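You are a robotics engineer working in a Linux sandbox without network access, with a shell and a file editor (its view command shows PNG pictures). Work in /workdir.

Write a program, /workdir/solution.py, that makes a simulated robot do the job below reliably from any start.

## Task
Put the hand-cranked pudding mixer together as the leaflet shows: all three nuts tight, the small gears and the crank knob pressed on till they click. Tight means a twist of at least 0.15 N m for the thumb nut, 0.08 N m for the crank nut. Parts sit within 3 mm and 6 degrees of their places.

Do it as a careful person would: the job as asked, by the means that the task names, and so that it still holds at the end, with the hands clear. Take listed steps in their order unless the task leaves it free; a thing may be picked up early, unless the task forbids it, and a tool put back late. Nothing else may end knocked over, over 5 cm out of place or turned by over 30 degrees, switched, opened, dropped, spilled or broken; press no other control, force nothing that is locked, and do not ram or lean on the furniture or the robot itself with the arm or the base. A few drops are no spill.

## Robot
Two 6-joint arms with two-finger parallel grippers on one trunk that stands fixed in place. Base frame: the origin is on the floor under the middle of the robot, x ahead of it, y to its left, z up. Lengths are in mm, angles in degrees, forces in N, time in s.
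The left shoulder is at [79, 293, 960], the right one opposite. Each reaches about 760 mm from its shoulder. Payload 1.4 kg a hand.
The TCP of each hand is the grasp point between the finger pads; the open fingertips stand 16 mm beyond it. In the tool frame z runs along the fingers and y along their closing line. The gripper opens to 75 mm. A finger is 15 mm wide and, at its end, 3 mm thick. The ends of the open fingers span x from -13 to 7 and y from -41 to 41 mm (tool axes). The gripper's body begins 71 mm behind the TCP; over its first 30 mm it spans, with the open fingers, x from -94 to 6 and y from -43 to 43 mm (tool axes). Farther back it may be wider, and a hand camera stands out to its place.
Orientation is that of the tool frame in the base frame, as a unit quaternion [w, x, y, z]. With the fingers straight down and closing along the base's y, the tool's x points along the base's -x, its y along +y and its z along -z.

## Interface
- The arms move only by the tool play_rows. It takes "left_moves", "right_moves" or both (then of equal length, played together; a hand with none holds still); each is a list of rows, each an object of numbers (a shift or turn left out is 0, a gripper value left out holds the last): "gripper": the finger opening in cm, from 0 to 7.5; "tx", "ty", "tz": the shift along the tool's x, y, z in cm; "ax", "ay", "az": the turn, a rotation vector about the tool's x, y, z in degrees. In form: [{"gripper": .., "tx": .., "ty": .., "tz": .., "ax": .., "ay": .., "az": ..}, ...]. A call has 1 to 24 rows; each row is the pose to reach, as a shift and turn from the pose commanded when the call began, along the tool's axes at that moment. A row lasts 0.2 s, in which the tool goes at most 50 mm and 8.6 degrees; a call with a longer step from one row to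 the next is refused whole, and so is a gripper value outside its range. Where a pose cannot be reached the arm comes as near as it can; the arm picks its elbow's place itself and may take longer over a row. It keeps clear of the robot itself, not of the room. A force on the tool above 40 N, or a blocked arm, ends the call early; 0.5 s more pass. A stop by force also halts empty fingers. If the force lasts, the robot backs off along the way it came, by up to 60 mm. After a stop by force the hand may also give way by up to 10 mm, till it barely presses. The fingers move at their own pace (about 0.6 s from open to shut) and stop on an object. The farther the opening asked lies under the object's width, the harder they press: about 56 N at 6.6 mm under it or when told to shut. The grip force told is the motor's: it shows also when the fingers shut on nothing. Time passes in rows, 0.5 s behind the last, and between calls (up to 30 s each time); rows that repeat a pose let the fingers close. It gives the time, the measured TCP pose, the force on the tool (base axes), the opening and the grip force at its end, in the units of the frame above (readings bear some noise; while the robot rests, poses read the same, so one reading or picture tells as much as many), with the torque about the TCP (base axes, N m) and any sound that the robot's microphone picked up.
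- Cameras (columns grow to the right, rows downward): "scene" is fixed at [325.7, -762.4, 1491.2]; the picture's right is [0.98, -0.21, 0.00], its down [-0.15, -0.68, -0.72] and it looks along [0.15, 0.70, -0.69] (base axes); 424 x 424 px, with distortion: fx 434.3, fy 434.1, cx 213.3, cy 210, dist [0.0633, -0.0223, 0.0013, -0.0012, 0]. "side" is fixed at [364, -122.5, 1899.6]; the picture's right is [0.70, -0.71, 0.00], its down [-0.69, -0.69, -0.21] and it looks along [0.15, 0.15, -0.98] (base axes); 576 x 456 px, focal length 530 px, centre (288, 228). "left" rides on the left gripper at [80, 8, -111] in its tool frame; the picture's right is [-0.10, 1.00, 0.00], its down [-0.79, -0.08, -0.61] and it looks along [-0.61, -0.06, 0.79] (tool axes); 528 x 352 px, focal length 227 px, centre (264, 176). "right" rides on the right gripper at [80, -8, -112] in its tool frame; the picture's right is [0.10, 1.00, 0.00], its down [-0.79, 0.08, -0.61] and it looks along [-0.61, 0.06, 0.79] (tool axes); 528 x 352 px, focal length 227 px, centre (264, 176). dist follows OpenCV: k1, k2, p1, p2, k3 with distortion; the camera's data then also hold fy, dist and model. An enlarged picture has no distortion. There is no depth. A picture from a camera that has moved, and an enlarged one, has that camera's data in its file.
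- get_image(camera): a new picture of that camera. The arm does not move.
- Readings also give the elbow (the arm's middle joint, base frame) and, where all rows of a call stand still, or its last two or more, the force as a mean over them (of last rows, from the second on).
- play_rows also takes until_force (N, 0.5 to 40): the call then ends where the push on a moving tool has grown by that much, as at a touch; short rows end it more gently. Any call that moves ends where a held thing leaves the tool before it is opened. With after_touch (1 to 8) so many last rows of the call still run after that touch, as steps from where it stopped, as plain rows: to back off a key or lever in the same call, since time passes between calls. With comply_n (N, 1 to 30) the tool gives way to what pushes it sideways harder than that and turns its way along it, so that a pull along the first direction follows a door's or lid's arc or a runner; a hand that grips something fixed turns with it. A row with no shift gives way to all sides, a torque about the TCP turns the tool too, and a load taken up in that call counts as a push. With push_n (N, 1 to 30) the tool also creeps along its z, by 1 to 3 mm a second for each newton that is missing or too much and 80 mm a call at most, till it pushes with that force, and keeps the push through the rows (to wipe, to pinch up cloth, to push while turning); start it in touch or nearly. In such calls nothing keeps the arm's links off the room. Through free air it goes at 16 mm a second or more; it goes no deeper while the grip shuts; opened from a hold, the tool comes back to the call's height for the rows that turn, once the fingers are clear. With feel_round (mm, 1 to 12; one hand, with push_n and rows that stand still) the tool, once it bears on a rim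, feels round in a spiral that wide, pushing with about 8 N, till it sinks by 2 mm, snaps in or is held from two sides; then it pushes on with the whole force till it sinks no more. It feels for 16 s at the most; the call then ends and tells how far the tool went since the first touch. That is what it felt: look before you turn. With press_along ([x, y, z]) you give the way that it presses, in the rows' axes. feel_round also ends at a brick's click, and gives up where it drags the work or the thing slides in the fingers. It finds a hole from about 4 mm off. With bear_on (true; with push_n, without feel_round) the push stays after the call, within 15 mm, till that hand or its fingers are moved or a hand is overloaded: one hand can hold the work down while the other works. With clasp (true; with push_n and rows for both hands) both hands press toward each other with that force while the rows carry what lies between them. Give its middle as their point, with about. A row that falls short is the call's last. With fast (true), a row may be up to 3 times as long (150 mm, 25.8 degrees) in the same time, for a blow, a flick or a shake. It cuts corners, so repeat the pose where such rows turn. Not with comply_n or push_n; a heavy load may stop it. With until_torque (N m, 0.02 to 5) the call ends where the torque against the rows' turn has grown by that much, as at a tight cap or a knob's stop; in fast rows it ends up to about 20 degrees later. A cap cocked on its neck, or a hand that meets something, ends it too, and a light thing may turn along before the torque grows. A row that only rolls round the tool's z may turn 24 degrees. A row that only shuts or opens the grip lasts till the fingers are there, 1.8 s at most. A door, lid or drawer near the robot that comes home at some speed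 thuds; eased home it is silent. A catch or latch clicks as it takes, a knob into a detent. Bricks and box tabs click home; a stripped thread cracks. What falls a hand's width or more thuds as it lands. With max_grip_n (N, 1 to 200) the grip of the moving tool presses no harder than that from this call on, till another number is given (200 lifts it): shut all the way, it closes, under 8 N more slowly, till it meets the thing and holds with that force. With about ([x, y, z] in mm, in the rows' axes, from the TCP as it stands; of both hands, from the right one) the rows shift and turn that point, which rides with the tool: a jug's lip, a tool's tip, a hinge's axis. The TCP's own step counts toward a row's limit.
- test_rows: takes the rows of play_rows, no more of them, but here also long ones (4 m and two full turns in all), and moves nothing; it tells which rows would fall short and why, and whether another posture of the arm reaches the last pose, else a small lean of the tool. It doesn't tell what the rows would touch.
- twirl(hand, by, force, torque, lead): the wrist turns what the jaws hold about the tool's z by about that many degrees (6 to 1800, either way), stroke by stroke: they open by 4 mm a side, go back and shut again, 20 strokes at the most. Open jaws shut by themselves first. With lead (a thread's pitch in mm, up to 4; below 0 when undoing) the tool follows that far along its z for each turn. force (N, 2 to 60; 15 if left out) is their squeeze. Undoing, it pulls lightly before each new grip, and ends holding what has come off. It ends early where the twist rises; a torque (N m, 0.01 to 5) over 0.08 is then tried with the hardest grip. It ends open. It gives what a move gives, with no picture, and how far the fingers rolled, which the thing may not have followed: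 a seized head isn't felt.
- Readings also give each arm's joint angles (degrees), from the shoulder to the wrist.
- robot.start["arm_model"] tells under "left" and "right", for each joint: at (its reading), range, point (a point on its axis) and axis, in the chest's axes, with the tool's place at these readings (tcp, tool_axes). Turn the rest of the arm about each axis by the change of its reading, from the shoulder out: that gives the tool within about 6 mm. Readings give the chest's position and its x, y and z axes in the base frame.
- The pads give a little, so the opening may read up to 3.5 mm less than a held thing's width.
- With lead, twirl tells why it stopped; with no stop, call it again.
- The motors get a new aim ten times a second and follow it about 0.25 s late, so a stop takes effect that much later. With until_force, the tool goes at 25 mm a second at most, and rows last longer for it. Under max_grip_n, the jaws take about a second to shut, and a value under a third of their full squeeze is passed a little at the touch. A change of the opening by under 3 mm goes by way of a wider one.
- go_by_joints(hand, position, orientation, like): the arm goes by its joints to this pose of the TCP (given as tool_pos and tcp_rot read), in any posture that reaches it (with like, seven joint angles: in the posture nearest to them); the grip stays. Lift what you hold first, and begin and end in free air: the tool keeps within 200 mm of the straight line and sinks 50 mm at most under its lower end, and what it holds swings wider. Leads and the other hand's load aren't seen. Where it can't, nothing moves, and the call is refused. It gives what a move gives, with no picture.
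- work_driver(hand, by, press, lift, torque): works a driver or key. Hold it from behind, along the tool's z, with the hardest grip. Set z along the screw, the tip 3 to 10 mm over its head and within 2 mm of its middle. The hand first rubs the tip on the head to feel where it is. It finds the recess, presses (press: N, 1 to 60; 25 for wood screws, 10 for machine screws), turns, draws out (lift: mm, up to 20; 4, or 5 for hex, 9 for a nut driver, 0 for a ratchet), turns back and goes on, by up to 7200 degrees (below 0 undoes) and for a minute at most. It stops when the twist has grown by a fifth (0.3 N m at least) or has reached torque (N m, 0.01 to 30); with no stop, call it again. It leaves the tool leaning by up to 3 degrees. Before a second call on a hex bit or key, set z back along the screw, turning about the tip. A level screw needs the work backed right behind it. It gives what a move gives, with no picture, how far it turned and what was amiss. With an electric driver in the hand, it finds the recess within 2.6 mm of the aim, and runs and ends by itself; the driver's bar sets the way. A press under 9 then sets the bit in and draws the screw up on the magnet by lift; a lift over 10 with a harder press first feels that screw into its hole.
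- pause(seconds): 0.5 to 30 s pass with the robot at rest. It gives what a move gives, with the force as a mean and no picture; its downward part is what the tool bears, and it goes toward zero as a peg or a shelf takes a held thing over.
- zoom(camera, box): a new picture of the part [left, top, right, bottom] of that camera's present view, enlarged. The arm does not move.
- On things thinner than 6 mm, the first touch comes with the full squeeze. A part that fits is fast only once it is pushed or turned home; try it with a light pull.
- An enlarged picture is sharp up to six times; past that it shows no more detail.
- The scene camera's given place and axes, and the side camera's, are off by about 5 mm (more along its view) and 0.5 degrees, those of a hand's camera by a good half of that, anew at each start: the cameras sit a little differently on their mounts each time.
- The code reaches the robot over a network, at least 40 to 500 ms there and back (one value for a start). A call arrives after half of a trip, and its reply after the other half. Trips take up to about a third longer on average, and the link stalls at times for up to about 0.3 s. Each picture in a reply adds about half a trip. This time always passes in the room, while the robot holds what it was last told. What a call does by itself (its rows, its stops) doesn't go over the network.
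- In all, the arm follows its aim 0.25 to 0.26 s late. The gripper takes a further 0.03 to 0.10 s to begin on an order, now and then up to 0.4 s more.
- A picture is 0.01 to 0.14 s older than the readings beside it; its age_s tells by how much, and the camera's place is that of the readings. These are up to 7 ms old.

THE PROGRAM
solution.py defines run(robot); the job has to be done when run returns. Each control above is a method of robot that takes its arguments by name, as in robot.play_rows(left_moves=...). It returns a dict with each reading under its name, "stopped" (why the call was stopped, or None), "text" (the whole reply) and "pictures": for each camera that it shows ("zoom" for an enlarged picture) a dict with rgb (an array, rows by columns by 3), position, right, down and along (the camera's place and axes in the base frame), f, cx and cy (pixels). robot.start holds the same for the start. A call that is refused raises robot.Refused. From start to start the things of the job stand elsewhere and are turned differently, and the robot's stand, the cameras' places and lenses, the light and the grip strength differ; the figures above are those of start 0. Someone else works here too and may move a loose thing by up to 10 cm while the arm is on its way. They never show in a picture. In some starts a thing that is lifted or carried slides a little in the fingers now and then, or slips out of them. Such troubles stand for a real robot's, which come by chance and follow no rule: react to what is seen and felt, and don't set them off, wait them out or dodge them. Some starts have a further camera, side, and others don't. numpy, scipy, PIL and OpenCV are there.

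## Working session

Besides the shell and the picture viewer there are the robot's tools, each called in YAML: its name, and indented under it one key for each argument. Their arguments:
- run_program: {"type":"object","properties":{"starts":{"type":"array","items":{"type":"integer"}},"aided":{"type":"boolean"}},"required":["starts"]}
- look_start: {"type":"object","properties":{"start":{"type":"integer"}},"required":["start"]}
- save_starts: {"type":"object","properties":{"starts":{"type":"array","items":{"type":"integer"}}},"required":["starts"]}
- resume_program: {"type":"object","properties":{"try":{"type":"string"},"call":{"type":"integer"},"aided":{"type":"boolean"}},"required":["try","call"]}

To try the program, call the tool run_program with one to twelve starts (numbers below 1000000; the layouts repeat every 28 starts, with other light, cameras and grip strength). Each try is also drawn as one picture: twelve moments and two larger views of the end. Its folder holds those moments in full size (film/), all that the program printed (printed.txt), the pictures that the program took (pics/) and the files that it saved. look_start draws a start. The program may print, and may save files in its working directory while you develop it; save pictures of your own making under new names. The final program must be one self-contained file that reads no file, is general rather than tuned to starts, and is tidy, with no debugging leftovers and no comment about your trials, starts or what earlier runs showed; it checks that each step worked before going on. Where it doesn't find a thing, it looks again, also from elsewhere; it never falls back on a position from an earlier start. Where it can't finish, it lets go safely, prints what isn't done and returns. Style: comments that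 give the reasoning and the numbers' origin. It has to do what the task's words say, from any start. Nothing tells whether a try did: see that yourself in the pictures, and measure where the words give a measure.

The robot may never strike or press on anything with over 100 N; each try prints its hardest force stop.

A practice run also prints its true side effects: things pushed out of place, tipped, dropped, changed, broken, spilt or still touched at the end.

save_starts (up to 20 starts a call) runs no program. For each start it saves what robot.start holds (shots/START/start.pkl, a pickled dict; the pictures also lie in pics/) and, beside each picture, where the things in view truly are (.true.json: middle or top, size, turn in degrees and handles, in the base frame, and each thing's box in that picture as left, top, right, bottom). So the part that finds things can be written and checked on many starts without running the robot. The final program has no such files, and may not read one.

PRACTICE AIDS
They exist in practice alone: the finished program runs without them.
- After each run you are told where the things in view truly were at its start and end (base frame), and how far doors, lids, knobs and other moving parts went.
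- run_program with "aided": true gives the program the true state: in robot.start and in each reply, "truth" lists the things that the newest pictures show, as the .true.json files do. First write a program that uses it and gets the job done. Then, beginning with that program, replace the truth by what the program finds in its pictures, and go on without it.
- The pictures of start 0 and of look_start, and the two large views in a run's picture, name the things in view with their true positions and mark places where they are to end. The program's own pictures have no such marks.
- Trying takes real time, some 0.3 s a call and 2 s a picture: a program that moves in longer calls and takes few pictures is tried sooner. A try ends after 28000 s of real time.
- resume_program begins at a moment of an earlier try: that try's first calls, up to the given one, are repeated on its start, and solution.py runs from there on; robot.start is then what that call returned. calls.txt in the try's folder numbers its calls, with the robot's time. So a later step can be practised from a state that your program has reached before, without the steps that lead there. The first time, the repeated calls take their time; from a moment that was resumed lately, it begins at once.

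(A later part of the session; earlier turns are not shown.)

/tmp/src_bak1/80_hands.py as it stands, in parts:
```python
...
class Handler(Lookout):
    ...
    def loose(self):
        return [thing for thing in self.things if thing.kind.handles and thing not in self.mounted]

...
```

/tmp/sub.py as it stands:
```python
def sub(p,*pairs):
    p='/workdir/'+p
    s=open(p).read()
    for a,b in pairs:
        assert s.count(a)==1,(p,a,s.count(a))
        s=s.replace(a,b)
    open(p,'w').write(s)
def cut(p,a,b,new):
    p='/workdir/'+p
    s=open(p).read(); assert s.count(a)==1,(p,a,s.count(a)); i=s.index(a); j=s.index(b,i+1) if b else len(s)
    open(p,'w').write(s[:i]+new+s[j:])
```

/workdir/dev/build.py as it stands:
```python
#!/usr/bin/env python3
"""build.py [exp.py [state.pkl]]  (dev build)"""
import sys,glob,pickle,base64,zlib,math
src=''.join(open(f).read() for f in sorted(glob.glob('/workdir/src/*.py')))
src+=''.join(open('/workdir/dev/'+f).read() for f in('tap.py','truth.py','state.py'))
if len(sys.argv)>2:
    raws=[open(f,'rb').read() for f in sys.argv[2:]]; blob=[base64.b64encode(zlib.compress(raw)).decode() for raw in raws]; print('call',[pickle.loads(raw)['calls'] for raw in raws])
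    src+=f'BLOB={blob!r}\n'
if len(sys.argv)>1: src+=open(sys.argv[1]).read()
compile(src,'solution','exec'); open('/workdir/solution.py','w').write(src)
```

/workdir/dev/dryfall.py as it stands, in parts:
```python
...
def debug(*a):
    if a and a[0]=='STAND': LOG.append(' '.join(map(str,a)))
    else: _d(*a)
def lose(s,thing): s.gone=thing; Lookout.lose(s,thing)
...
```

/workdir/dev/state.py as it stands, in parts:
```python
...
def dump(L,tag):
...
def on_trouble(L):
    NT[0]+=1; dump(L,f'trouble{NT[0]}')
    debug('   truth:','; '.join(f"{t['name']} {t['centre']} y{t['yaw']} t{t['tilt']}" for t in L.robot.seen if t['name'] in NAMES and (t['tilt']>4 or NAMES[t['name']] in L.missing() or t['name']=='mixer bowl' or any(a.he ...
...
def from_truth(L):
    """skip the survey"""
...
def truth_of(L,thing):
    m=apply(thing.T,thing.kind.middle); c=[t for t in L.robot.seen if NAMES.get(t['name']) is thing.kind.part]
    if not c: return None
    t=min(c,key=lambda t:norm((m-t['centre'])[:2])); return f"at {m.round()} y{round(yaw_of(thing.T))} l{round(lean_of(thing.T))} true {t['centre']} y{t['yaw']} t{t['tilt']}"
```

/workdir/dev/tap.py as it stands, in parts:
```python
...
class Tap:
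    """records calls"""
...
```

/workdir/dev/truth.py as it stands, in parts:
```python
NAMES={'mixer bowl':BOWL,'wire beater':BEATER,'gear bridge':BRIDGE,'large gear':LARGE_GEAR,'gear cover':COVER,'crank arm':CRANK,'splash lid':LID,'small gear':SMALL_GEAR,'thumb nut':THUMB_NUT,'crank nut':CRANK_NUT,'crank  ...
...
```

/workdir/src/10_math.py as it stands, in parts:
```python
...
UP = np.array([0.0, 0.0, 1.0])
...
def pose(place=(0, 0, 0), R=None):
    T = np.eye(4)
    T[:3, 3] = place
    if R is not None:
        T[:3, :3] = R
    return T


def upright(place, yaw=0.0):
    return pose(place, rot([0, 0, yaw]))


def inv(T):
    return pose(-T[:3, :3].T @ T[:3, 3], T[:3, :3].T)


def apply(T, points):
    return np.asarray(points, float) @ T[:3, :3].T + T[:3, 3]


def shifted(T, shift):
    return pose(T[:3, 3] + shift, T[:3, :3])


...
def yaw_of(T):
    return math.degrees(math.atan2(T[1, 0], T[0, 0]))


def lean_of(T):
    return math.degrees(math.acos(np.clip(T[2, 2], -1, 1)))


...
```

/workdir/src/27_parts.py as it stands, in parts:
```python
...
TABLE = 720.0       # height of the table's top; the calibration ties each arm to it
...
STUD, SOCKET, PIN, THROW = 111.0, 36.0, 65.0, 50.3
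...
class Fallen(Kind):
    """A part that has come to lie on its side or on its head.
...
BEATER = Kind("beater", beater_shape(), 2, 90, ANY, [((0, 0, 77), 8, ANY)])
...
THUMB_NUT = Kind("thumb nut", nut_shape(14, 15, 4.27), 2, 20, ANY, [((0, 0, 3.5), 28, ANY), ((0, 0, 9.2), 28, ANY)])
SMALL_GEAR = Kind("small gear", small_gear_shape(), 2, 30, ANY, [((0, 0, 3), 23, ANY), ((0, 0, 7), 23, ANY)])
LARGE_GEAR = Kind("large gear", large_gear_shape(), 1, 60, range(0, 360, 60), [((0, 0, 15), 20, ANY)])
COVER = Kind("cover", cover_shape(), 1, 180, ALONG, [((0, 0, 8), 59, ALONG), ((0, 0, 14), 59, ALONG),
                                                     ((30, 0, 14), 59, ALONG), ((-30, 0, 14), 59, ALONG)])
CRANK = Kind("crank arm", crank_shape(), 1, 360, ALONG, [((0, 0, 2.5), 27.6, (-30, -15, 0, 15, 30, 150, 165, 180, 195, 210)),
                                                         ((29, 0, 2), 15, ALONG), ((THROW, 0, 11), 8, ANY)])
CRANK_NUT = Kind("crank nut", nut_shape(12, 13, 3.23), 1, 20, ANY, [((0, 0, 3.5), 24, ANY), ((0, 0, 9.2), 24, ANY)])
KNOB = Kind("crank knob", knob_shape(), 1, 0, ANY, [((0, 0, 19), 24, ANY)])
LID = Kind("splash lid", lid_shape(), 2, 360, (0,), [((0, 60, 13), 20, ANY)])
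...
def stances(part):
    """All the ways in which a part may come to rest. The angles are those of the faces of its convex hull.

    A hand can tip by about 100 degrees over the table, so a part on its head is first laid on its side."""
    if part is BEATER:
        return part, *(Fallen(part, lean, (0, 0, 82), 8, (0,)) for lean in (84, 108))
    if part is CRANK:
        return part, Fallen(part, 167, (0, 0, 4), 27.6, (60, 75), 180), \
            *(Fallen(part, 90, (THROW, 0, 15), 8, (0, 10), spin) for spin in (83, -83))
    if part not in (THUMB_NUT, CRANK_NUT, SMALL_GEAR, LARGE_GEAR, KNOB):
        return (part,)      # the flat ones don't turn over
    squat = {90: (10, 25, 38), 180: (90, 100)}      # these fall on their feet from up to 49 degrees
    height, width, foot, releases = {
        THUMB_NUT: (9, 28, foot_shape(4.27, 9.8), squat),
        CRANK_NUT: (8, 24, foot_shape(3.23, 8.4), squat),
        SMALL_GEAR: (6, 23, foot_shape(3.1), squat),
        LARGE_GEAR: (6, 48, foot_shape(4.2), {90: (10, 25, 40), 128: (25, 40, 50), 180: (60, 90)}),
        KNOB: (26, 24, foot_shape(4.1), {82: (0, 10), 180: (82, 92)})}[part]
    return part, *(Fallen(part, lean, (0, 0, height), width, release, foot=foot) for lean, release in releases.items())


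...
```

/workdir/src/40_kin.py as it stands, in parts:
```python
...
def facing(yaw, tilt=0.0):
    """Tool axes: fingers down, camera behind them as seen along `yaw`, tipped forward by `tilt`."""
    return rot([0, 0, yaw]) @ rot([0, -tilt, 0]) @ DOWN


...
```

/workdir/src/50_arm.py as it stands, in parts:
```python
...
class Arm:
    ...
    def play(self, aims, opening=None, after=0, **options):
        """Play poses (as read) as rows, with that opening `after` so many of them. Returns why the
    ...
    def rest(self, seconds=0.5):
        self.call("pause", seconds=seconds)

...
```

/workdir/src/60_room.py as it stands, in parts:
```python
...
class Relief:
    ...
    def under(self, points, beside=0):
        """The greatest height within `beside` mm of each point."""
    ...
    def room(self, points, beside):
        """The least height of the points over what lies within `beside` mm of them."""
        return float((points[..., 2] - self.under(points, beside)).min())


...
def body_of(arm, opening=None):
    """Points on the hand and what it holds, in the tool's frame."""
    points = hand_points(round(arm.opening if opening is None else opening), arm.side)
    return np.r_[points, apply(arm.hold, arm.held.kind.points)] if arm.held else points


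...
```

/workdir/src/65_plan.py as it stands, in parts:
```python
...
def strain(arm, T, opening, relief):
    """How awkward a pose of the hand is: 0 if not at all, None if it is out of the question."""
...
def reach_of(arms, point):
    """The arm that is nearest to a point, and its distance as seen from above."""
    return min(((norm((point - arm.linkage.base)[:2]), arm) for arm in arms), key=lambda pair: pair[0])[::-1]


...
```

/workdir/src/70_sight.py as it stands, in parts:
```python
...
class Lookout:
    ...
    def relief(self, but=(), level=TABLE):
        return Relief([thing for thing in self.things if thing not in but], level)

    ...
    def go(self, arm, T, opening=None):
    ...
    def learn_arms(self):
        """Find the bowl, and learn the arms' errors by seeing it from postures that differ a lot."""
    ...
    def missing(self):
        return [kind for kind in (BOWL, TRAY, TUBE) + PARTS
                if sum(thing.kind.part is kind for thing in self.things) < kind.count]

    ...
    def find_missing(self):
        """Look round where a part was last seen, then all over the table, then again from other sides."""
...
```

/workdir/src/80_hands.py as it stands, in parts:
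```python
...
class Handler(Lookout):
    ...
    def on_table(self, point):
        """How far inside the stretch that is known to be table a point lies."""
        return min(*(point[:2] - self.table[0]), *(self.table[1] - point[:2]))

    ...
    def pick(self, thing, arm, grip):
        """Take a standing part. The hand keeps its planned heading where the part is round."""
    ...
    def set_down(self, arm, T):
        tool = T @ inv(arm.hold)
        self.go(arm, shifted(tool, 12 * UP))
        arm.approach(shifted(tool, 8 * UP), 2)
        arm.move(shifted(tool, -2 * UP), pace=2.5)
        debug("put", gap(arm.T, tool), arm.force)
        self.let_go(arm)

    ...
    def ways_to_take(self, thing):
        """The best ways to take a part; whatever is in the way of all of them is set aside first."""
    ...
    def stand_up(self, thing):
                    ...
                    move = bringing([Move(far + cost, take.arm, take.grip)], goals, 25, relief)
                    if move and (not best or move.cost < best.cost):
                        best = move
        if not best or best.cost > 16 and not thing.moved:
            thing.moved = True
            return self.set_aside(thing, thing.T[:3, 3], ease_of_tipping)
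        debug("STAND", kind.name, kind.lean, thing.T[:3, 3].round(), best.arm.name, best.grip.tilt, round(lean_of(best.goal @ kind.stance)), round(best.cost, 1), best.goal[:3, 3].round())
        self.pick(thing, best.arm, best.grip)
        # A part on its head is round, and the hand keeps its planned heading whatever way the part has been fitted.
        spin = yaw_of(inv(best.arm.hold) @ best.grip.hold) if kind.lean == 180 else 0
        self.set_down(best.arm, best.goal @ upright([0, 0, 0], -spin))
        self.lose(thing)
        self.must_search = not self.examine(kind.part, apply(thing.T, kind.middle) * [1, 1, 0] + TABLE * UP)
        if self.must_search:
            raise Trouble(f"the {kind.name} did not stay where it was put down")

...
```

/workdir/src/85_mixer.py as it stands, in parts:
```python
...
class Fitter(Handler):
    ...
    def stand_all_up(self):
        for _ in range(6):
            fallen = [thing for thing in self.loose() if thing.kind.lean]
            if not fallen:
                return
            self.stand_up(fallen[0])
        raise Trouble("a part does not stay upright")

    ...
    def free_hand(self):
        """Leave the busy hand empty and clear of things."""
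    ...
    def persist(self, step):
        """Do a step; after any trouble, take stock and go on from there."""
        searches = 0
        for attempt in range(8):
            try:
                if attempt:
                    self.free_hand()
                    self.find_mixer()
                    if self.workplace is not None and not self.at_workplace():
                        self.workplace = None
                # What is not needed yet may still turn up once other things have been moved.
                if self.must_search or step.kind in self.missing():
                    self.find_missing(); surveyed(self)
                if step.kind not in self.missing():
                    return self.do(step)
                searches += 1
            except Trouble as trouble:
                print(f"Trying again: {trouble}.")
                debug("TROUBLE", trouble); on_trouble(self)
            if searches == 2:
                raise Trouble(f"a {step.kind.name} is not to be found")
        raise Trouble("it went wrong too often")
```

```bash
cd /workdir; cat > /tmp/e.py <<'E'
exec(open('/tmp/sub.py').read())
sub('src/27_parts.py',("Fallen(part, 167, (0, 0, 4), 27.6, (60, 75), 180)","Fallen(part, 167, (0, 0, 4), 27.6, (72, 78), 180)"),
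 ("Fallen(part, 90, (THROW, 0, 15), 8, (0, 10), spin)","Fallen(part, 90, (THROW, 0, 15), 8, (10, 25, 38), spin)"),
 ("{90: (10, 25, 40), 128: (25, 40, 50), 180: (60, 90)}","{90: (10, 25, 40), 128: (40, 50), 180: (90, 100)}"))
sub('src/80_hands.py',("""        # A part on its head is round, and the hand keeps its planned heading whatever way the part has been fitted.
        spin = yaw_of(inv(best.arm.hold) @ best.grip.hold) if kind.lean == 180 else 0
        self.set_down(best.arm, best.goal @ upright([0, 0, 0], -spin))
""","""        # A part on its head is round, and the hand keeps its planned heading however the part is turned.
        self.set_down(best.arm, best.goal @ upright([0, 0, 0], yaw_of(inv(best.grip.hold) @ best.arm.hold)))
"""))
sub('src/85_mixer.py',("for attempt in range(8):\n            try:","for attempt in range(12):\n            try:"))
E
python3 /tmp/e.py
cat > dev/x5.py <<'E'
def tru(L,kind):
    return '; '.join(f"{t['centre']} y{t['yaw']} t{t['tilt']}" for t in L.robot.seen if NAMES.get(t['name']) is kind)
def drop(L,thing,rng,gentle):
    take=L.ways_to_take(thing)[0]; arm=take.arm
    L.pick(thing,arm,take.grip); rel=L.relief([thing])
    for _ in range(4000):
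        p=np.array([rng.uniform(380,540),arm.side*rng.uniform(60,480),0]); p[2]=rel.under(p)
        if rel.under(p,50+thing.kind.extent)>TABLE+13 or L.on_table(p)<95: continue
        out=p-arm.linkage.base; yaw=math.degrees(math.atan2(out[1],out[0]))+rng.uniform(-90,90)
        tilt=take.grip.tilt+(0 if gentle else rng.uniform(35,80)*rng.choice([1,1,-.6]))
        T=pose(p,facing(yaw,tilt)); T=shifted(T,(p[2]+(20 if gentle else rng.uniform(35,110))-apply(T@arm.hold,thing.shape.corners)[:,2].min())*UP)
        if strain(arm,T,60,rel) is not None and rel.room(apply(T,body_of(arm)),14)>15:
            try: L.go(arm,T); break
            except Trouble as e:
                if 'clear way' not in str(e): raise
    arm.play([arm.aim]*4,min(75,arm.opening+30)); arm.rest(1.0)
    thing.T=arm.T@arm.hold; L.lose(thing); arm.held=None
    debug('DROP',thing.kind.name,'from',thing.T[:3,3].round(),'lean',round(lean_of(thing.T)))
def run(robot):
    robot=Tap(robot); L=Fitter(robot); L.learn_arms(); from_truth(L); L.must_search=False
    L.table=np.array([[min(apply(t.T,t.kind.rim)[:,0].min() for t in L.things)-8,L.middle[1]-560],[760,L.middle[1]+560]])
    seed=int(abs(robot.start['left_tool_pos'][1])*10); rng=np.random.default_rng(seed)
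    L.workplace=L.bowl.T
    kinds=[BEATER,CRANK,KNOB,LARGE_GEAR,THUMB_NUT,SMALL_GEAR,CRANK_NUT,LID,COVER,KNOB,CRANK,BEATER]
    real=L.look_from_above; looks=[0]
    def counted(*a,**k):
        looks[0]+=1
        if looks[0]>24: raise SystemError('too many looks')
        return real(*a,**k)
    L.look_from_above=counted
    for j,i in enumerate(rng.permutation(len(kinds))[:6]):
        kind=kinds[i]; n0=len(robot.log)
        if n0>400: break
        c=sorted([t for t in L.loose() if t.kind is kind],key=lambda t:reach_of(L.arms,t.T[:3,3])[1])
        if not c: continue
        try: drop(L,c[0],rng,rng.uniform()<.15)
        except Trouble as e:
            debug('SKIP',kind.name,e)
            try: L.free_hand()
            except Trouble: pass
            if not L.must_search: continue
        dump(L,f'drop{j}'); res='FAILED'; looks[0]=0; t0=time.process_time()
        try:
            for attempt in range(3):
                try:
                    L.free_hand()
                    if L.must_search: L.find_missing(); debug('TRUE',tru(L,kind))
                    if kind in L.missing(): res='NOTFOUND'; break
                    looks[0]=0; L.stand_all_up()
                    res='OK'; break
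                except Trouble as e: debug('TROUBLE',e); on_trouble(L); L.workplace=L.bowl.T
        except SystemError as e:
            res='NOTFOUND'
            if 'looks' not in str(e): break
        robot.get_image(camera='scene')
        debug('RESULT',kind.name,res,'calls',len(robot.log)-n0,'cpu',round(time.process_time()-t0),[truth_of(L,t) for t in L.loose() if t.kind.part is kind],'ALL',tru(L,kind))
        for k in L.missing():
            if k.handles: k.count=sum(x.kind.part is k for x in L.things)
        L.must_search=False; L.last_seen=None
        for t in [t for t in L.things if t.kind.lean]: t.kind=copy.copy(t.kind); t.kind.lean=0; KN[t.kind]=t.kind.name
    debug('THE END')
E
python3 dev/build.py dev/x5.py; python3 dev/lint.py | tail
```

```text
unused taken in mount
unused names in g
unused home in load_state
unused B in truth_near
unused off in surveyed
unused attempt in run
never used __getattr__
never used on_plane
never used pics
never used restore
```

run_program:
  starts: [0,2,6,7,9,13]
  aided: true

```text
start 0: the program ran to its end; ended at 583 s after 359 calls; force stops 0; side effects: none; picture: runs/041_start0/film.png
truly, at the start (base frame, mm): mixer bowl middle [646.0, 94.0, 776.0], turned -92.0 degrees; wire beater middle [671.0, -197.0, 776.0], turned -117.0 degrees; wire beater middle [458.0, -96.0, 776.0], turned 52.0 degrees; gear bridge middle [445.0, 408.0, 751.0], turned -85.0 degrees; large gear middle [659.0, -105.0, 741.0], turned 22.0 degrees; gear cover middle [532.0, -217.0, 735.0], turned 47.0 degrees; crank arm middle [508.0, -391.0, 731.0], turned 119.0 degrees; splash lid middle [539.0, 448.0, 738.0], turned -85.0 degrees; splash lid middle [637.0, 457.0, 738.0], turned -85.0 degrees;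 small gear middle [419.0, 126.0, 728.0], turned 82.0 degrees; small gear middle [491.0, 91.0, 728.0], turned 157.0 degrees; thumb nut middle [404.0, -22.0, 727.0], turned 54.0 degrees; thumb nut middle [740.0, -190.0, 727.0], turned 170.0 degrees; crank nut middle [462.0, 227.0, 726.0], turned -29.0 degrees; crank knob middle [513.0, 164.0, 738.0], turned -24.0 degrees; grey lid tray middle [550.0, 417.0, 726.0], turned -85.0 degrees
truly, at the end (base frame, mm): mixer bowl middle [646.0, 94.0, 776.0], turned -92.0 degrees; wire beater middle [671.0, -197.0, 776.0], turned -117.0 degrees; wire beater middle [453.0, -152.0, 776.0], turned -75.0 degrees; gear bridge middle [445.0, 408.0, 751.0], turned -85.0 degrees; large gear middle [659.0, -105.0, 741.0], turned 22.0 degrees; gear cover middle [532.0, -217.0, 735.0], turned 47.0 degrees; crank arm middle [506.0, -368.0, 730.0], turned -154.0 degrees; splash lid middle [539.0, 448.0, 738.0], turned -85.0 degrees; splash lid middle [637.0, 457.0, 738.0], turned -85.0 degrees; small gear middle [419.0, 126.0, 728.0], turned 82.0 degrees; small gear middle [491.0, 91.0, 728.0], turned 157.0 degrees; thumb nut middle [677.0, -157.0, 738.0], turned -13.0 degrees; thumb nut middle [740.0, -190.0, 727.0], turned 170.0 degrees; crank nut middle [551.0, 362.0, 730.0], turned 129.0 degrees; crank knob middle [494.0, 251.0, 738.0], turned -60.0 degrees; grey lid tray middle [550.0, 417.0, 726.0], turned -85.0 degrees

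start 2: the program ran to its end; ended at 699 s after 401 calls; force stops 0; side effects: none; picture: runs/041_start2/film.png
truly, at the start (base frame, mm): mixer bowl middle [549.0, 99.0, 776.0], turned -90.0 degrees; wire beater middle [616.0, -82.0, 772.0], turned -59.0 degrees; wire beater middle [322.0, -326.0, 776.0], turned -131.0 degrees; gear bridge middle [382.0, 428.0, 751.0], turned -85.0 degrees; large gear middle [673.0, -215.0, 737.0], turned -26.0 degrees; gear cover middle [442.0, -217.0, 735.0], turned 117.0 degrees; crank arm middle [591.0, -408.0, 731.0], turned -11.0 degrees; splash lid middle [476.0, 469.0, 738.0], turned -85.0 degrees; splash lid middle [574.0, 477.0, 738.0], turned -85.0 degrees; small gear middle [280.0, -150.0, 728.0], turned 27.0 degrees; small gear middle [375.0, 66.0, 728.0], turned -178.0 degrees; thumb nut middle [570.0, -307.0, 731.0], turned -76.0 degrees; thumb nut middle [308.0, -41.0, 727.0], turned 119.0 degrees; crank nut middle [304.0, 227.0, 726.0], turned 118.0 degrees; crank knob middle [383.0, 146.0, 738.0], turned -130.0 degrees; grey gear tray middle [448.0, -196.0, 732.0], turned -90.0 degrees
truly, at the end (base frame, mm): mixer bowl middle [549.0, 99.0, 776.0], turned -90.0 degrees; wire beater middle [616.0, -82.0, 772.0], turned -59.0 degrees; wire beater middle [481.0, -307.0, 746.0], turned 139.0 degrees; gear bridge middle [382.0, 428.0, 751.0], turned -85.0 degrees; large gear middle [673.0, -215.0, 737.0], turned -26.0 degrees; gear cover middle [408.0, -347.0, 741.0], turned -125.0 degrees; crank arm middle [443.0, -47.0, 740.0], turned 33.0 degrees; splash lid middle [476.0, 469.0, 738.0], turned -85.0 degrees; splash lid middle [574.0, 477.0, 738.0], turned -85.0 degrees; small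 gear middle [280.0, -150.0, 728.0], turned 27.0 degrees; small gear middle [375.0, 66.0, 728.0], turned -178.0 degrees; thumb nut middle [570.0, -307.0, 731.0], turned -76.0 degrees; thumb nut middle [308.0, -41.0, 727.0], turned 119.0 degrees; crank nut middle [504.0, 177.0, 726.0], turned -153.0 degrees; crank knob middle [373.0, 106.0, 739.0], turned -23.0 degrees; grey gear tray middle [448.0, -196.0, 732.0], turned -90.0 degrees

start 6: the program ran to its end; ended at 585 s after 345 calls; force stops 0; side effects: hw nut1 on the floor; picture: runs/041_start6/film.png
truly, at the start (base frame, mm): mixer bowl middle [606.0, 5.0, 776.0], turned -91.0 degrees; wire beater middle [431.0, -142.0, 772.0], turned -117.0 degrees; wire beater middle [767.0, -191.0, 772.0], turned 80.0 degrees; gear bridge middle [413.0, 309.0, 751.0], turned -91.0 degrees; large gear middle [399.0, -33.0, 737.0], turned 155.0 degrees; gear cover middle [549.0, -288.0, 735.0], turned -108.0 degrees; crank arm middle [431.0, -340.0, 735.0], turned 85.0 degrees; splash lid middle [510.0, 340.0, 738.0], turned -91.0 degrees; splash lid middle [608.0, 339.0, 738.0], turned -91.0 degrees; small gear middle [450.0, 102.0, 728.0], turned 128.0 degrees; small gear middle [638.0, -459.0, 728.0], turned -74.0 degrees; thumb nut middle [459.0, -523.0, 727.0], turned -163.0 degrees; thumb nut middle [361.0, -293.0, 727.0], turned 175.0 degrees; crank nut middle [734.0, 184.0, 726.0], turned -149.0 degrees; crank knob middle [705.0, 246.0, 738.0], turned 49.0 degrees; grey lid tray middle [518.0, 308.0, 726.0], turned -91.0 degrees
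truly, at the end (base frame, mm): mixer bowl middle [606.0, 5.0, 776.0], turned -91.0 degrees; wire beater middle [452.0, -233.0, 776.0], turned -45.0 degrees; wire beater middle [767.0, -191.0, 772.0], turned 80.0 degrees; gear bridge middle [413.0, 309.0, 751.0], turned -91.0 degrees; large gear middle [478.0, -172.0, 747.0], turned 43.0 degrees; gear cover middle [547.0, -289.0, 735.0], turned -107.0 degrees; crank arm middle [431.0, -340.0, 735.0], turned 85.0 degrees; splash lid middle [510.0, 340.0, 738.0], turned -91.0 degrees; splash lid middle [608.0, 339.0, 738.0], turned -91.0 degrees; small gear middle [397.0, 104.0, 728.0], turned -99.0 degrees; small gear middle [638.0, -459.0, 728.0], turned -74.0 degrees; thumb nut middle [459.0, -523.0, 727.0], turned -163.0 degrees; thumb nut middle [1134.0, -1356.0, 14.0], turned 158.0 degrees; crank nut middle [734.0, 184.0, 726.0], turned -149.0 degrees; crank knob middle [631.0, 469.0, 738.0], turned 65.0 degrees; grey lid tray middle [518.0, 308.0, 726.0], turned -91.0 degrees

start 7: the program ran to its end; ended at 509 s after 296 calls; force stops 0; side effects: none; picture: runs/041_start7/film.png
truly, at the start (base frame, mm): mixer bowl middle [635.0, 46.0, 776.0], turned -94.0 degrees; wire beater middle [486.0, 67.0, 772.0], turned 109.0 degrees; wire beater middle [377.0, -150.0, 772.0], turned 33.0 degrees; gear bridge middle [457.0, 355.0, 751.0], turned -71.0 degrees; large gear middle [671.0, -325.0, 741.0], turned 98.0 degrees; gear cover middle [624.0, -172.0, 735.0], turned -143.0 degrees; crank arm middle [582.0, -310.0, 735.0], turned 162.0 degrees; splash lid middle [539.0, 416.0, 738.0], turned -71.0 degrees; splash lid middle [632.0, 448.0, 738.0], turned -71.0 degrees; small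 gear middle [487.0, 173.0, 728.0], turned -45.0 degrees; small gear middle [498.0, -76.0, 728.0], turned 35.0 degrees; thumb nut middle [417.0, 22.0, 727.0], turned 65.0 degrees; thumb nut middle [475.0, -473.0, 727.0], turned 166.0 degrees; crank nut middle [416.0, 157.0, 726.0], turned -26.0 degrees; crank knob middle [429.0, -66.0, 738.0], turned 17.0 degrees; grey gear tray middle [548.0, -246.0, 732.0], turned -90.0 degrees
truly, at the end (base frame, mm): mixer bowl middle [635.0, 46.0, 776.0], turned -94.0 degrees; wire beater middle [486.0, 67.0, 772.0], turned 109.0 degrees; wire beater middle [451.0, -326.0, 776.0], turned 150.0 degrees; gear bridge middle [457.0, 355.0, 751.0], turned -71.0 degrees; large gear middle [673.0, -325.0, 741.0], turned 98.0 degrees; gear cover middle [623.0, -170.0, 735.0], turned -143.0 degrees; crank arm middle [584.0, -309.0, 735.0], turned 162.0 degrees; splash lid middle [539.0, 416.0, 738.0], turned -71.0 degrees; splash lid middle [632.0, 448.0, 738.0], turned -71.0 degrees; small gear middle [467.0, 102.0, 728.0], turned -10.0 degrees; small gear middle [498.0, -76.0, 728.0], turned 35.0 degrees; thumb nut middle [417.0, 22.0, 727.0], turned 65.0 degrees; thumb nut middle [475.0, -473.0, 727.0], turned 166.0 degrees; crank nut middle [416.0, 157.0, 726.0], turned -26.0 degrees; crank knob middle [466.0, -212.0, 742.0], turned 2.0 degrees; grey gear tray middle [550.0, -246.0, 732.0], turned -90.0 degrees

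start 9: the program ran to its end; ended at 574 s after 355 calls; force stops 0; side effects: none; picture: runs/041_start9/film.png
truly, at the start (base frame, mm): mixer bowl middle [548.0, 144.0, 776.0], turned -90.0 degrees; wire beater middle [278.0, -175.0, 772.0], turned -96.0 degrees; wire beater middle [602.0, -286.0, 772.0], turned 134.0 degrees; gear bridge middle [323.0, 428.0, 751.0], turned -85.0 degrees; large gear middle [326.0, 154.0, 737.0], turned -65.0 degrees; gear cover middle [443.0, -131.0, 735.0], turned -93.0 degrees; crank arm middle [382.0, 73.0, 731.0], turned 13.0 degrees; splash lid middle [418.0, 467.0, 738.0], turned -85.0 degrees; splash lid middle [515.0, 476.0, 738.0], turned -85.0 degrees; small gear middle [321.0, 16.0, 728.0], turned -173.0 degrees; small gear middle [388.0, -312.0, 728.0], turned -46.0 degrees; thumb nut middle [375.0, -110.0, 731.0], turned 51.0 degrees; thumb nut middle [503.0, -332.0, 727.0], turned 124.0 degrees; crank nut middle [413.0, 232.0, 726.0], turned -13.0 degrees; crank knob middle [654.0, 333.0, 738.0], turned -17.0 degrees; grey gear tray middle [448.0, -146.0, 732.0], turned -90.0 degrees
truly, at the end (base frame, mm): mixer bowl middle [548.0, 144.0, 776.0], turned -90.0 degrees; wire beater middle [279.0, -175.0, 772.0], turned -96.0 degrees; wire beater middle [602.0, -286.0, 772.0], turned 134.0 degrees; gear bridge middle [325.0, 427.0, 751.0], turned -85.0 degrees; large gear middle [326.0, 154.0, 737.0], turned -65.0 degrees; gear cover middle [425.0, -62.0, 740.0], turned -112.0 degrees; crank arm middle [382.0, 73.0, 731.0], turned 13.0 degrees; splash lid middle [419.0, 468.0, 738.0], turned -85.0 degrees; splash lid middle [517.0, 476.0, 738.0], turned -85.0 degrees; small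 gear middle [321.0, 16.0, 728.0], turned -173.0 degrees; small gear middle [529.0, -200.0, 736.0], turned 16.0 degrees; thumb nut middle [452.0, -237.0, 731.0], turned 86.0 degrees; thumb nut middle [503.0, -332.0, 727.0], turned 124.0 degrees; crank nut middle [494.0, 438.0, 739.0], turned -19.0 degrees; crank knob middle [454.0, 360.0, 742.0], turned 1.0 degrees; grey lid tray middle [430.0, 436.0, 726.0], turned -85.0 degrees

start 13: the program ran to its end; ended at 656 s after 402 calls; force stops 0; side effects: none; picture: runs/041_start13/film.png
truly, at the start (base frame, mm): mixer bowl middle [580.0, 7.0, 776.0], turned -94.0 degrees; wire beater middle [624.0, -183.0, 776.0], turned 81.0 degrees; wire beater middle [625.0, -373.0, 776.0], turned 39.0 degrees; gear bridge middle [409.0, 324.0, 751.0], turned -88.0 degrees; large gear middle [407.0, -18.0, 737.0], turned -76.0 degrees; gear cover middle [498.0, -251.0, 735.0], turned -90.0 degrees; crank arm middle [363.0, -454.0, 731.0], turned -5.0 degrees; splash lid middle [505.0, 360.0, 738.0], turned -88.0 degrees; splash lid middle [603.0, 364.0, 738.0], turned -88.0 degrees; small gear middle [366.0, -89.0, 728.0], turned -119.0 degrees; small gear middle [413.0, -177.0, 732.0], turned -2.0 degrees; thumb nut middle [482.0, -355.0, 731.0], turned -95.0 degrees; thumb nut middle [314.0, -382.0, 727.0], turned -32.0 degrees; crank nut middle [318.0, 175.0, 726.0], turned 91.0 degrees; crank knob middle [400.0, 125.0, 738.0], turned 155.0 degrees; grey gear tray middle [498.0, -296.0, 732.0], turned -90.0 degrees
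truly, at the end (base frame, mm): mixer bowl middle [580.0, 7.0, 776.0], turned -94.0 degrees; wire beater middle [624.0, -183.0, 776.0], turned 81.0 degrees; wire beater middle [369.0, 1.0, 772.0], turned 134.0 degrees; gear bridge middle [409.0, 324.0, 751.0], turned -88.0 degrees; large gear middle [510.0, 265.0, 741.0], turned 21.0 degrees; gear cover middle [500.0, -251.0, 735.0], turned -90.0 degrees; crank arm middle [363.0, -454.0, 731.0], turned -5.0 degrees; splash lid middle [506.0, 361.0, 738.0], turned -88.0 degrees; splash lid middle [603.0, 364.0, 738.0], turned -88.0 degrees; small gear middle [407.0, -297.0, 732.0], turned -96.0 degrees; small gear middle [413.0, -177.0, 732.0], turned -2.0 degrees; thumb nut middle [482.0, -355.0, 731.0], turned -95.0 degrees; thumb nut middle [380.0, -88.0, 727.0], turned -80.0 degrees; crank nut middle [318.0, 175.0, 726.0], turned 91.0 degrees; crank knob middle [400.0, 125.0, 738.0], turned 155.0 degrees; grey gear tray middle [498.0, -296.0, 732.0], turned -90.0 degrees
```

```bash
cd /workdir; for s in 0 2 6 7 9 13; do echo "=== $s"; grep -E "^(DROP|SKIP|TRUE|RESULT|TROUBLE|STAND|ASIDE|EXAMINED|Traceback)" runs/041_start$s/debug.txt | sed 's/  */ /g; s/\[ /[/g; s/\.0//g; s/\. / /g; s/\.\]/]/g' | cut -c1-190; done
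```

```text
=== 0
DROP beater from [563 -44 833] lean 48
EXAMINED beater 84 0.55 at [513 -58 724] y-175 l0 true [506, -62, 743] y53 t85
TRUE [671, -197, 776] y-117 t0; [506, -62, 743] y53 t85
STAND beater 84 [483 -61 724] right 30 0 3.1 [451 -125 803]
EXAMINED beater 0 0.76 at [460 -147 724] y16 l0 true [453, -152, 776] y-75 t0
RESULT beater OK calls 51 cpu 16 ['at [676 -191 724] y-117 l0 true [671, -197, 776] y-117 t0', 'at [460 -147 724] y16 l0 true [453, -152, 776] y-75 t0'] ALL [671, -197, 776] y-117 t0; [453, 
DROP thumb nut from [518 -68 791] lean 53
RESULT thumb nut NOTFOUND calls 83 cpu 22 ['at [745 -184 720] y170 l0 true [740, -190, 727] y170 t0'] ALL [677, -157, 738] y-13 t90; [740, -190, 727] y170 t0
DROP crank knob from [497 255 740] lean 0
EXAMINED crank knob 0 0.73 at [497 257 720] y0 l0 true [494, 251, 738] y-60 t0
TRUE [494, 251, 738] y-60 t0
RESULT crank knob OK calls 29 cpu 7 ['at [497 257 720] y0 l0 true [494, 251, 738] y-60 t0'] ALL [494, 251, 738] y-60 t0
DROP crank nut from [545 362 785] lean 40
EXAMINED crank nut 0 0.8 at [553 367 724] y-1 l0 true [551, 362, 730] y129 t0
TRUE [551, 362, 730] y129 t0
RESULT crank nut OK calls 32 cpu 5 ['at [553 367 724] y-1 l0 true [551, 362, 730] y129 t0'] ALL [551, 362, 730] y129 t0
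DROP splash lid from [478 447 734] lean 0
EXAMINED splash lid 0 0.79 at [541 455 724] y-85 l0 true [539, 448, 738] y-85 t0
TRUE [539, 448, 738] y-85 t0; [637, 457, 738] y-85 t0
RESULT splash lid OK calls 29 cpu 5 ['at [642 463 724] y-85 l0 true [637, 457, 738] y-85 t0', 'at [541 455 724] y-85 l0 true [539, 448, 738] y-85 t0'] ALL [539, 448, 738] y-85 t0; [637, 457,
DROP crank arm from [495 -364 796] lean 36
RESULT crank arm NOTFOUND calls 81 cpu 37 [] ALL [506, -368, 730] y-154 t111
=== 2
DROP crank arm from [415 -52 795] lean 49
EXAMINED crank arm 0 0.67 at [435 -45 729] y34 l20 true [443, -47, 740] y33 t20
TRUE [443, -47, 740] y33 t20
RESULT crank arm OK calls 29 cpu 11 ['at [435 -45 729] y34 l20 true [443, -47, 740] y33 t20'] ALL [443, -47, 740] y33 t20
DROP crank knob from [394 226 778] lean 42
RESULT crank knob NOTFOUND calls 82 cpu 24 [] ALL [373, 106, 739] y-23 t144
DROP crank nut from [402 269 833] lean 36
EXAMINED crank nut 90 0.57 at [243 326 720] y1 l0 true [504, 177, 726] y-153 t180
TRUE [504, 177, 726] y-153 t180
STAND crank nut 90 [244 326 720] left -30 10 2.8 [378 209 727]
TROUBLE the crank nut is not where it was
RESULT crank nut NOTFOUND calls 120 cpu 33 [] ALL [504, 177, 726] y-153 t180
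DROP beater from [563 -384 836] lean 78
RESULT beater NOTFOUND calls 87 cpu 30 ['at [610 -76 720] y-59 l0 true [616, -82, 772] y-59 t0'] ALL [616, -82, 772] y-59 t0; [482, -310, 749] y68 t85
DROP cover from [405 -349 848] lean 37
EXAMINED cover 0 0.67 at [404 -342 730] y55 l10 true [408, -347, 741] y-125 t9
TRUE [408, -347, 741] y-125 t9
RESULT cover OK calls 29 cpu 6 ['at [404 -342 730] y55 l10 true [408, -347, 741] y-125 t9'] ALL [408, -347, 741] y-125 t9
=== 6
DROP crank knob from [499 464 777] lean 43
EXAMINED crank knob 0 0.74 at [630 468 720] y0 l0 true [631, 469, 738] y65 t0
TRUE [631, 469, 738] y65 t0
RESULT crank knob OK calls 30 cpu 6 ['at [630 468 720] y0 l0 true [631, 469, 738] y65 t0'] ALL [631, 469, 738] y65 t0
DROP beater from [470 -379 777] lean 23
EXAMINED beater 84 0.52 at [444 -408 724] y-90 l0 true [446, -408, 745] y180 t84
TRUE [446, -408, 745] y180 t84; [767, -191, 772] y80 t0
STAND beater 84 [444 -438 724] right -10 0 1.5 [465 -215 803]
EXAMINED beater 0 0.66 at [449 -233 724] y45 l0 true [452, -233, 776] y-45 t0
RESULT beater OK calls 52 cpu 14 ['at [764 -191 720] y80 l0 true [767, -191, 772] y80 t0', 'at [449 -233 724] y45 l0 true [452, -233, 776] y-45 t0'] ALL [452, -233, 776] y-45 t0; [767, -191,
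DROP cover from [545 -289 738] lean 1
EXAMINED cover 0 0.72 at [545 -289 724] y72 l0 true [547, -289, 735] y-107 t0
TRUE [547, -289, 735] y-107 t0
RESULT cover OK calls 29 cpu 4 ['at [545 -289 724] y72 l0 true [547, -289, 735] y-107 t0'] ALL [547, -289, 735] y-107 t0
DROP large gear from [473 -142 795] lean 62
EXAMINED large gear 0 0.58 at [475 -168 730] y-15 l15 true [478, -172, 747] y43 t16
TRUE [478, -172, 747] y43 t16
RESULT large gear OK calls 30 cpu 10 ['at [475 -168 730] y-15 l15 true [478, -172, 747] y43 t16'] ALL [478, -172, 747] y43 t16
DROP thumb nut from [478 -436 815] lean 78
RESULT thumb nut NOTFOUND calls 80 cpu 17 ['at [456 -523 720] y-163 l0 true [459, -523, 727] y-163 t0'] ALL [459, -523, 727] y-163 t0; [1134, -1356, 14] y158 t90
DROP small gear from [531 232 820] lean 68
EXAMINED small gear 180 0.78 at [498 226 724] y8 l0 true [501, 227, 732] y98 t180
TRUE [501, 227, 732] y98 t180; [638, -459, 728] y-74 t0
STAND small gear 180 [498 226 724] left -35 90 3.5 [438 90 733]
EXAMINED small gear 90 0.55 at [433 102 720] y-33 l0 true [436, 103, 731] y-122 t90
STAND small gear 90 [430 104 720] left 0 38 6 [416 91 725]
EXAMINED small gear 0 0.7 at [394 104 720] y-10 l0 true [397, 104, 728] y-99 t0
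RESULT small gear OK calls 71 cpu 10 ['at [635 -459 720] y-74 l0 true [638, -459, 728] y-74 t0', 'at [394 104 720] y-10 l0 true [397, 104, 728] y-99 t0'] ALL [397, 104, 728] y-99 t0; [638, -
=== 7
DROP crank knob from [486 -333 817] lean 77
EXAMINED crank knob 82 0.71 at [492 -356 724] y-110 l0 true [497, -355, 735] y-21 t81
TRUE [497, -355, 735] y-21 t81
STAND crank knob 82 [490 -364 724] right -20 10 4.2 [481 -340 747]
EXAMINED crank knob 0 0.77 at [465 -340 724] y0 l0 true [469, -337, 742] y103 t0
RESULT crank knob OK calls 50 cpu 9 ['at [465 -340 724] y0 l0 true [469, -337, 742] y103 t0'] ALL [469, -337, 742] y103 t0
DROP crank knob from [506 -167 773] lean 52
EXAMINED crank knob 82 0.71 at [478 -183 724] y-151 l0 true [483, -181, 735] y118 t81
TRUE [483, -181, 735] y118 t81
STAND crank knob 82 [471 -187 724] right 30 10 3.8 [460 -199 747]
EXAMINED crank knob 0 0.8 at [461 -214 724] y0 l0 true [466, -212, 742] y2 t0
RESULT crank knob OK calls 50 cpu 8 ['at [461 -214 724] y0 l0 true [466, -212, 742] y2 t0'] ALL [466, -212, 742] y2 t0
DROP small gear from [497 185 781] lean 22
EXAMINED small gear 0 0.68 at [463 102 720] y-11 l0 true [467, 102, 728] y-10 t0
TRUE [467, 102, 728] y-10 t0; [498, -76, 728] y35 t0
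RESULT small gear OK calls 30 cpu 6 ['at [494 -78 720] y35 l0 true [498, -76, 728] y35 t0', 'at [463 102 720] y-11 l0 true [467, 102, 728] y-10 t0'] ALL [467, 102, 728] y-10 t0; [498, -76, 7
DROP beater from [457 -352 746] lean 1
EXAMINED beater 0 0.71 at [458 -350 724] y32 l0 true [462, -349, 776] y-58 t0
TRUE [486, 67, 772] y109 t0; [462, -349, 776] y-58 t0
RESULT beater OK calls 32 cpu 9 ['at [482 65 720] y109 l0 true [486, 67, 772] y109 t0', 'at [458 -350 724] y32 l0 true [462, -349, 776] y-58 t0'] ALL [486, 67, 772] y109 t0; [462, -349, 776]
DROP cover from [619 -171 734] lean 0
EXAMINED cover 0 0.67 at [621 -172 724] y37 l0 true [623, -170, 735] y-143 t0
TRUE [623, -170, 735] y-143 t0
RESULT cover OK calls 28 cpu 3 ['at [621 -172 724] y37 l0 true [623, -170, 735] y-143 t0'] ALL [623, -170, 735] y-143 t0
DROP beater from [545 -311 790] lean 66
EXAMINED beater 108 0.6 at [473 -343 724] y-177 l0 true [477, -342, 743] y-88 t109
TRUE [486, 67, 772] y109 t0; [477, -342, 743] y-88 t109
STAND beater 108 [444 -345 724] right 38 0 3.6 [451 -321 809]
EXAMINED beater 0 0.7 at [447 -328 724] y60 l0 true [451, -326, 776] y150 t0
RESULT beater OK calls 52 cpu 10 ['at [482 65 720] y109 l0 true [486, 67, 772] y109 t0', 'at [447 -328 724] y60 l0 true [451, -326, 776] y150 t0'] ALL [486, 67, 772] y109 t0; [451, -326, 776
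=== 9
DROP crank nut from [487 419 811] lean 67
RESULT crank nut NOTFOUND calls 81 cpu 23 [] ALL [492, 437, 739] y-19 t0
DROP beater from [276 -176 733] lean 0
EXAMINED beater 0 0.67 at [274 -175 720] y84 l0 true [279, -175, 772] y-96 t0
TRUE [279, -175, 772] y-96 t0; [602, -286, 772] y134 t0
RESULT beater OK calls 29 cpu 11 ['at [597 -285 720] y134 l0 true [602, -286, 772] y134 t0', 'at [274 -175 720] y84 l0 true [279, -175, 772] y-96 t0'] ALL [279, -175, 772] y-96 t0; [602, -28
DROP small gear from [529 -210 746] lean 1
RESULT small gear NOTFOUND calls 83 cpu 21 ['at [316 17 720] y-173 l0 true [321, 16, 728] y-173 t0'] ALL [321, 16, 728] y-173 t0; [529, -200, 736] y16 t90
DROP thumb nut from [441 -245 791] lean 66
EXAMINED thumb nut 0 0.74 at [450 -238 724] y-4 l0 true [452, -237, 731] y86 t0
TRUE [452, -237, 731] y86 t0; [503, -332, 727] y124 t0
RESULT thumb nut OK calls 30 cpu 4 ['at [498 -331 720] y124 l0 true [503, -332, 727] y124 t0', 'at [450 -238 724] y-4 l0 true [452, -237, 731] y86 t0'] ALL [452, -237, 731] y86 t0; [503, -33
DROP cover from [418 -69 876] lean 35
EXAMINED cover 0 0.63 at [420 -60 729] y68 l4 true [425, -62, 740] y-112 t4
TRUE [425, -62, 740] y-112 t4
RESULT cover OK calls 29 cpu 3 ['at [420 -60 729] y68 l4 true [425, -62, 740] y-112 t4'] ALL [425, -62, 740] y-112 t4
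DROP crank knob from [377 335 774] lean 36
EXAMINED crank knob 82 0.74 at [406 335 724] y1 l0 true [413, 335, 735] y-64 t81
TRUE [413, 335, 735] y-64 t81
STAND crank knob 82 [414 335 724] left -20 10 3.8 [460 365 747]
EXAMINED crank knob 0 0.82 at [447 360 724] y0 l0 true [454, 360, 742] y1 t0
RESULT crank knob OK calls 49 cpu 8 ['at [447 360 724] y0 l0 true [454, 360, 742] y1 t0'] ALL [454, 360, 742] y1 t0
=== 13
DROP small gear from [425 -297 788] lean 39
EXAMINED small gear 0 0.78 at [425 -294 724] y-5 l0 true [407, -297, 732] y-96 t0
TRUE [407, -297, 732] y-96 t0; [413, -177, 732] y-2 t0
RESULT small gear OK calls 29 cpu 7 ['at [431 -172 724] y-2 l0 true [413, -177, 732] y-2 t0', 'at [425 -294 724] y-5 l0 true [407, -297, 732] y-96 t0'] ALL [407, -297, 732] y-96 t0; [413, -1
DROP large gear from [528 199 833] lean 69
EXAMINED large gear 128 0.54 at [528 277 724] y-166 l0 true [509, 271, 741] y-10 t123
TRUE [509, 271, 741] y-10 t123
STAND large gear 128 [532 278 724] left 30 50 4 [397 89 737]
TROUBLE the large gear is not where it was
RESULT large gear NOTFOUND calls 118 cpu 60 [] ALL [509, 271, 741] y-10 t123
DROP thumb nut from [546 -463 788] lean 47
EXAMINED thumb nut 180 0.73 at [587 -515 720] y-3 l0 true [568, -517, 727] y147 t180
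TRUE [482, -355, 731] y-95 t0; [568, -517, 727] y147 t180
STAND thumb nut 180 [587 -515 720] right -35 90 3.9 [437 -384 738]
EXAMINED thumb nut 90 0.55 at [430 -381 724] y-15 l0 true [411, -385, 738] y-105 t90
STAND thumb nut 90 [432 -382 724] right 0 38 2.7 [417 -70 724]
EXAMINED thumb nut 0 0.74 at [399 -83 720] y11 l0 true [380, -88, 727] y-80 t0
RESULT thumb nut OK calls 73 cpu 9 ['at [500 -350 724] y-95 l0 true [482, -355, 731] y-95 t0', 'at [399 -83 720] y11 l0 true [380, -88, 727] y-80 t0'] ALL [482, -355, 731] y-95 t0; [380, -88
DROP splash lid from [457 362 737] lean 0
EXAMINED splash lid 0 0.8 at [520 366 724] y-87 l0 true [506, 361, 738] y-88 t0
TRUE [506, 361, 738] y-88 t0; [603, 364, 738] y-88 t0
RESULT splash lid OK calls 29 cpu 7 ['at [621 369 724] y-88 l0 true [603, 364, 738] y-88 t0', 'at [520 366 724] y-87 l0 true [506, 361, 738] y-88 t0'] ALL [506, 361, 738] y-88 t0; [603, 364,
DROP beater from [507 -446 740] lean 1
EXAMINED beater 84 0.57 at [541 -465 720] y-22 l0 true [522, -468, 741] y67 t84
TRUE [624, -183, 776] y81 t0; [522, -468, 741] y67 t84
ASIDE beater [569 -476 720] right 20 0 4 [464 -378 724] -37
STAND beater 84 [463 -377 722] right -10 0 1.7 [405 25 799]
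EXAMINED beater 0 0.79 at [388 5 720] y45 l0 true [369, 1, 772] y134 t0
RESULT beater OK calls 69 cpu 17 ['at [642 -178 724] y81 l0 true [624, -183, 776] y81 t0', 'at [388 5 720] y45 l0 true [369, 1, 772] y134 t0'] ALL [624, -183, 776] y81 t0; [369, 1, 772] y134
DROP cover from [520 -247 733] lean 0
EXAMINED cover 0 0.72 at [521 -247 724] y91 l0 true [500, -251, 735] y-90 t0
TRUE [500, -251, 735] y-90 t0
RESULT cover OK calls 30 cpu 4 ['at [521 -247 724] y91 l0 true [500, -251, 735] y-90 t0'] ALL [500, -251, 735] y-90 t0
```

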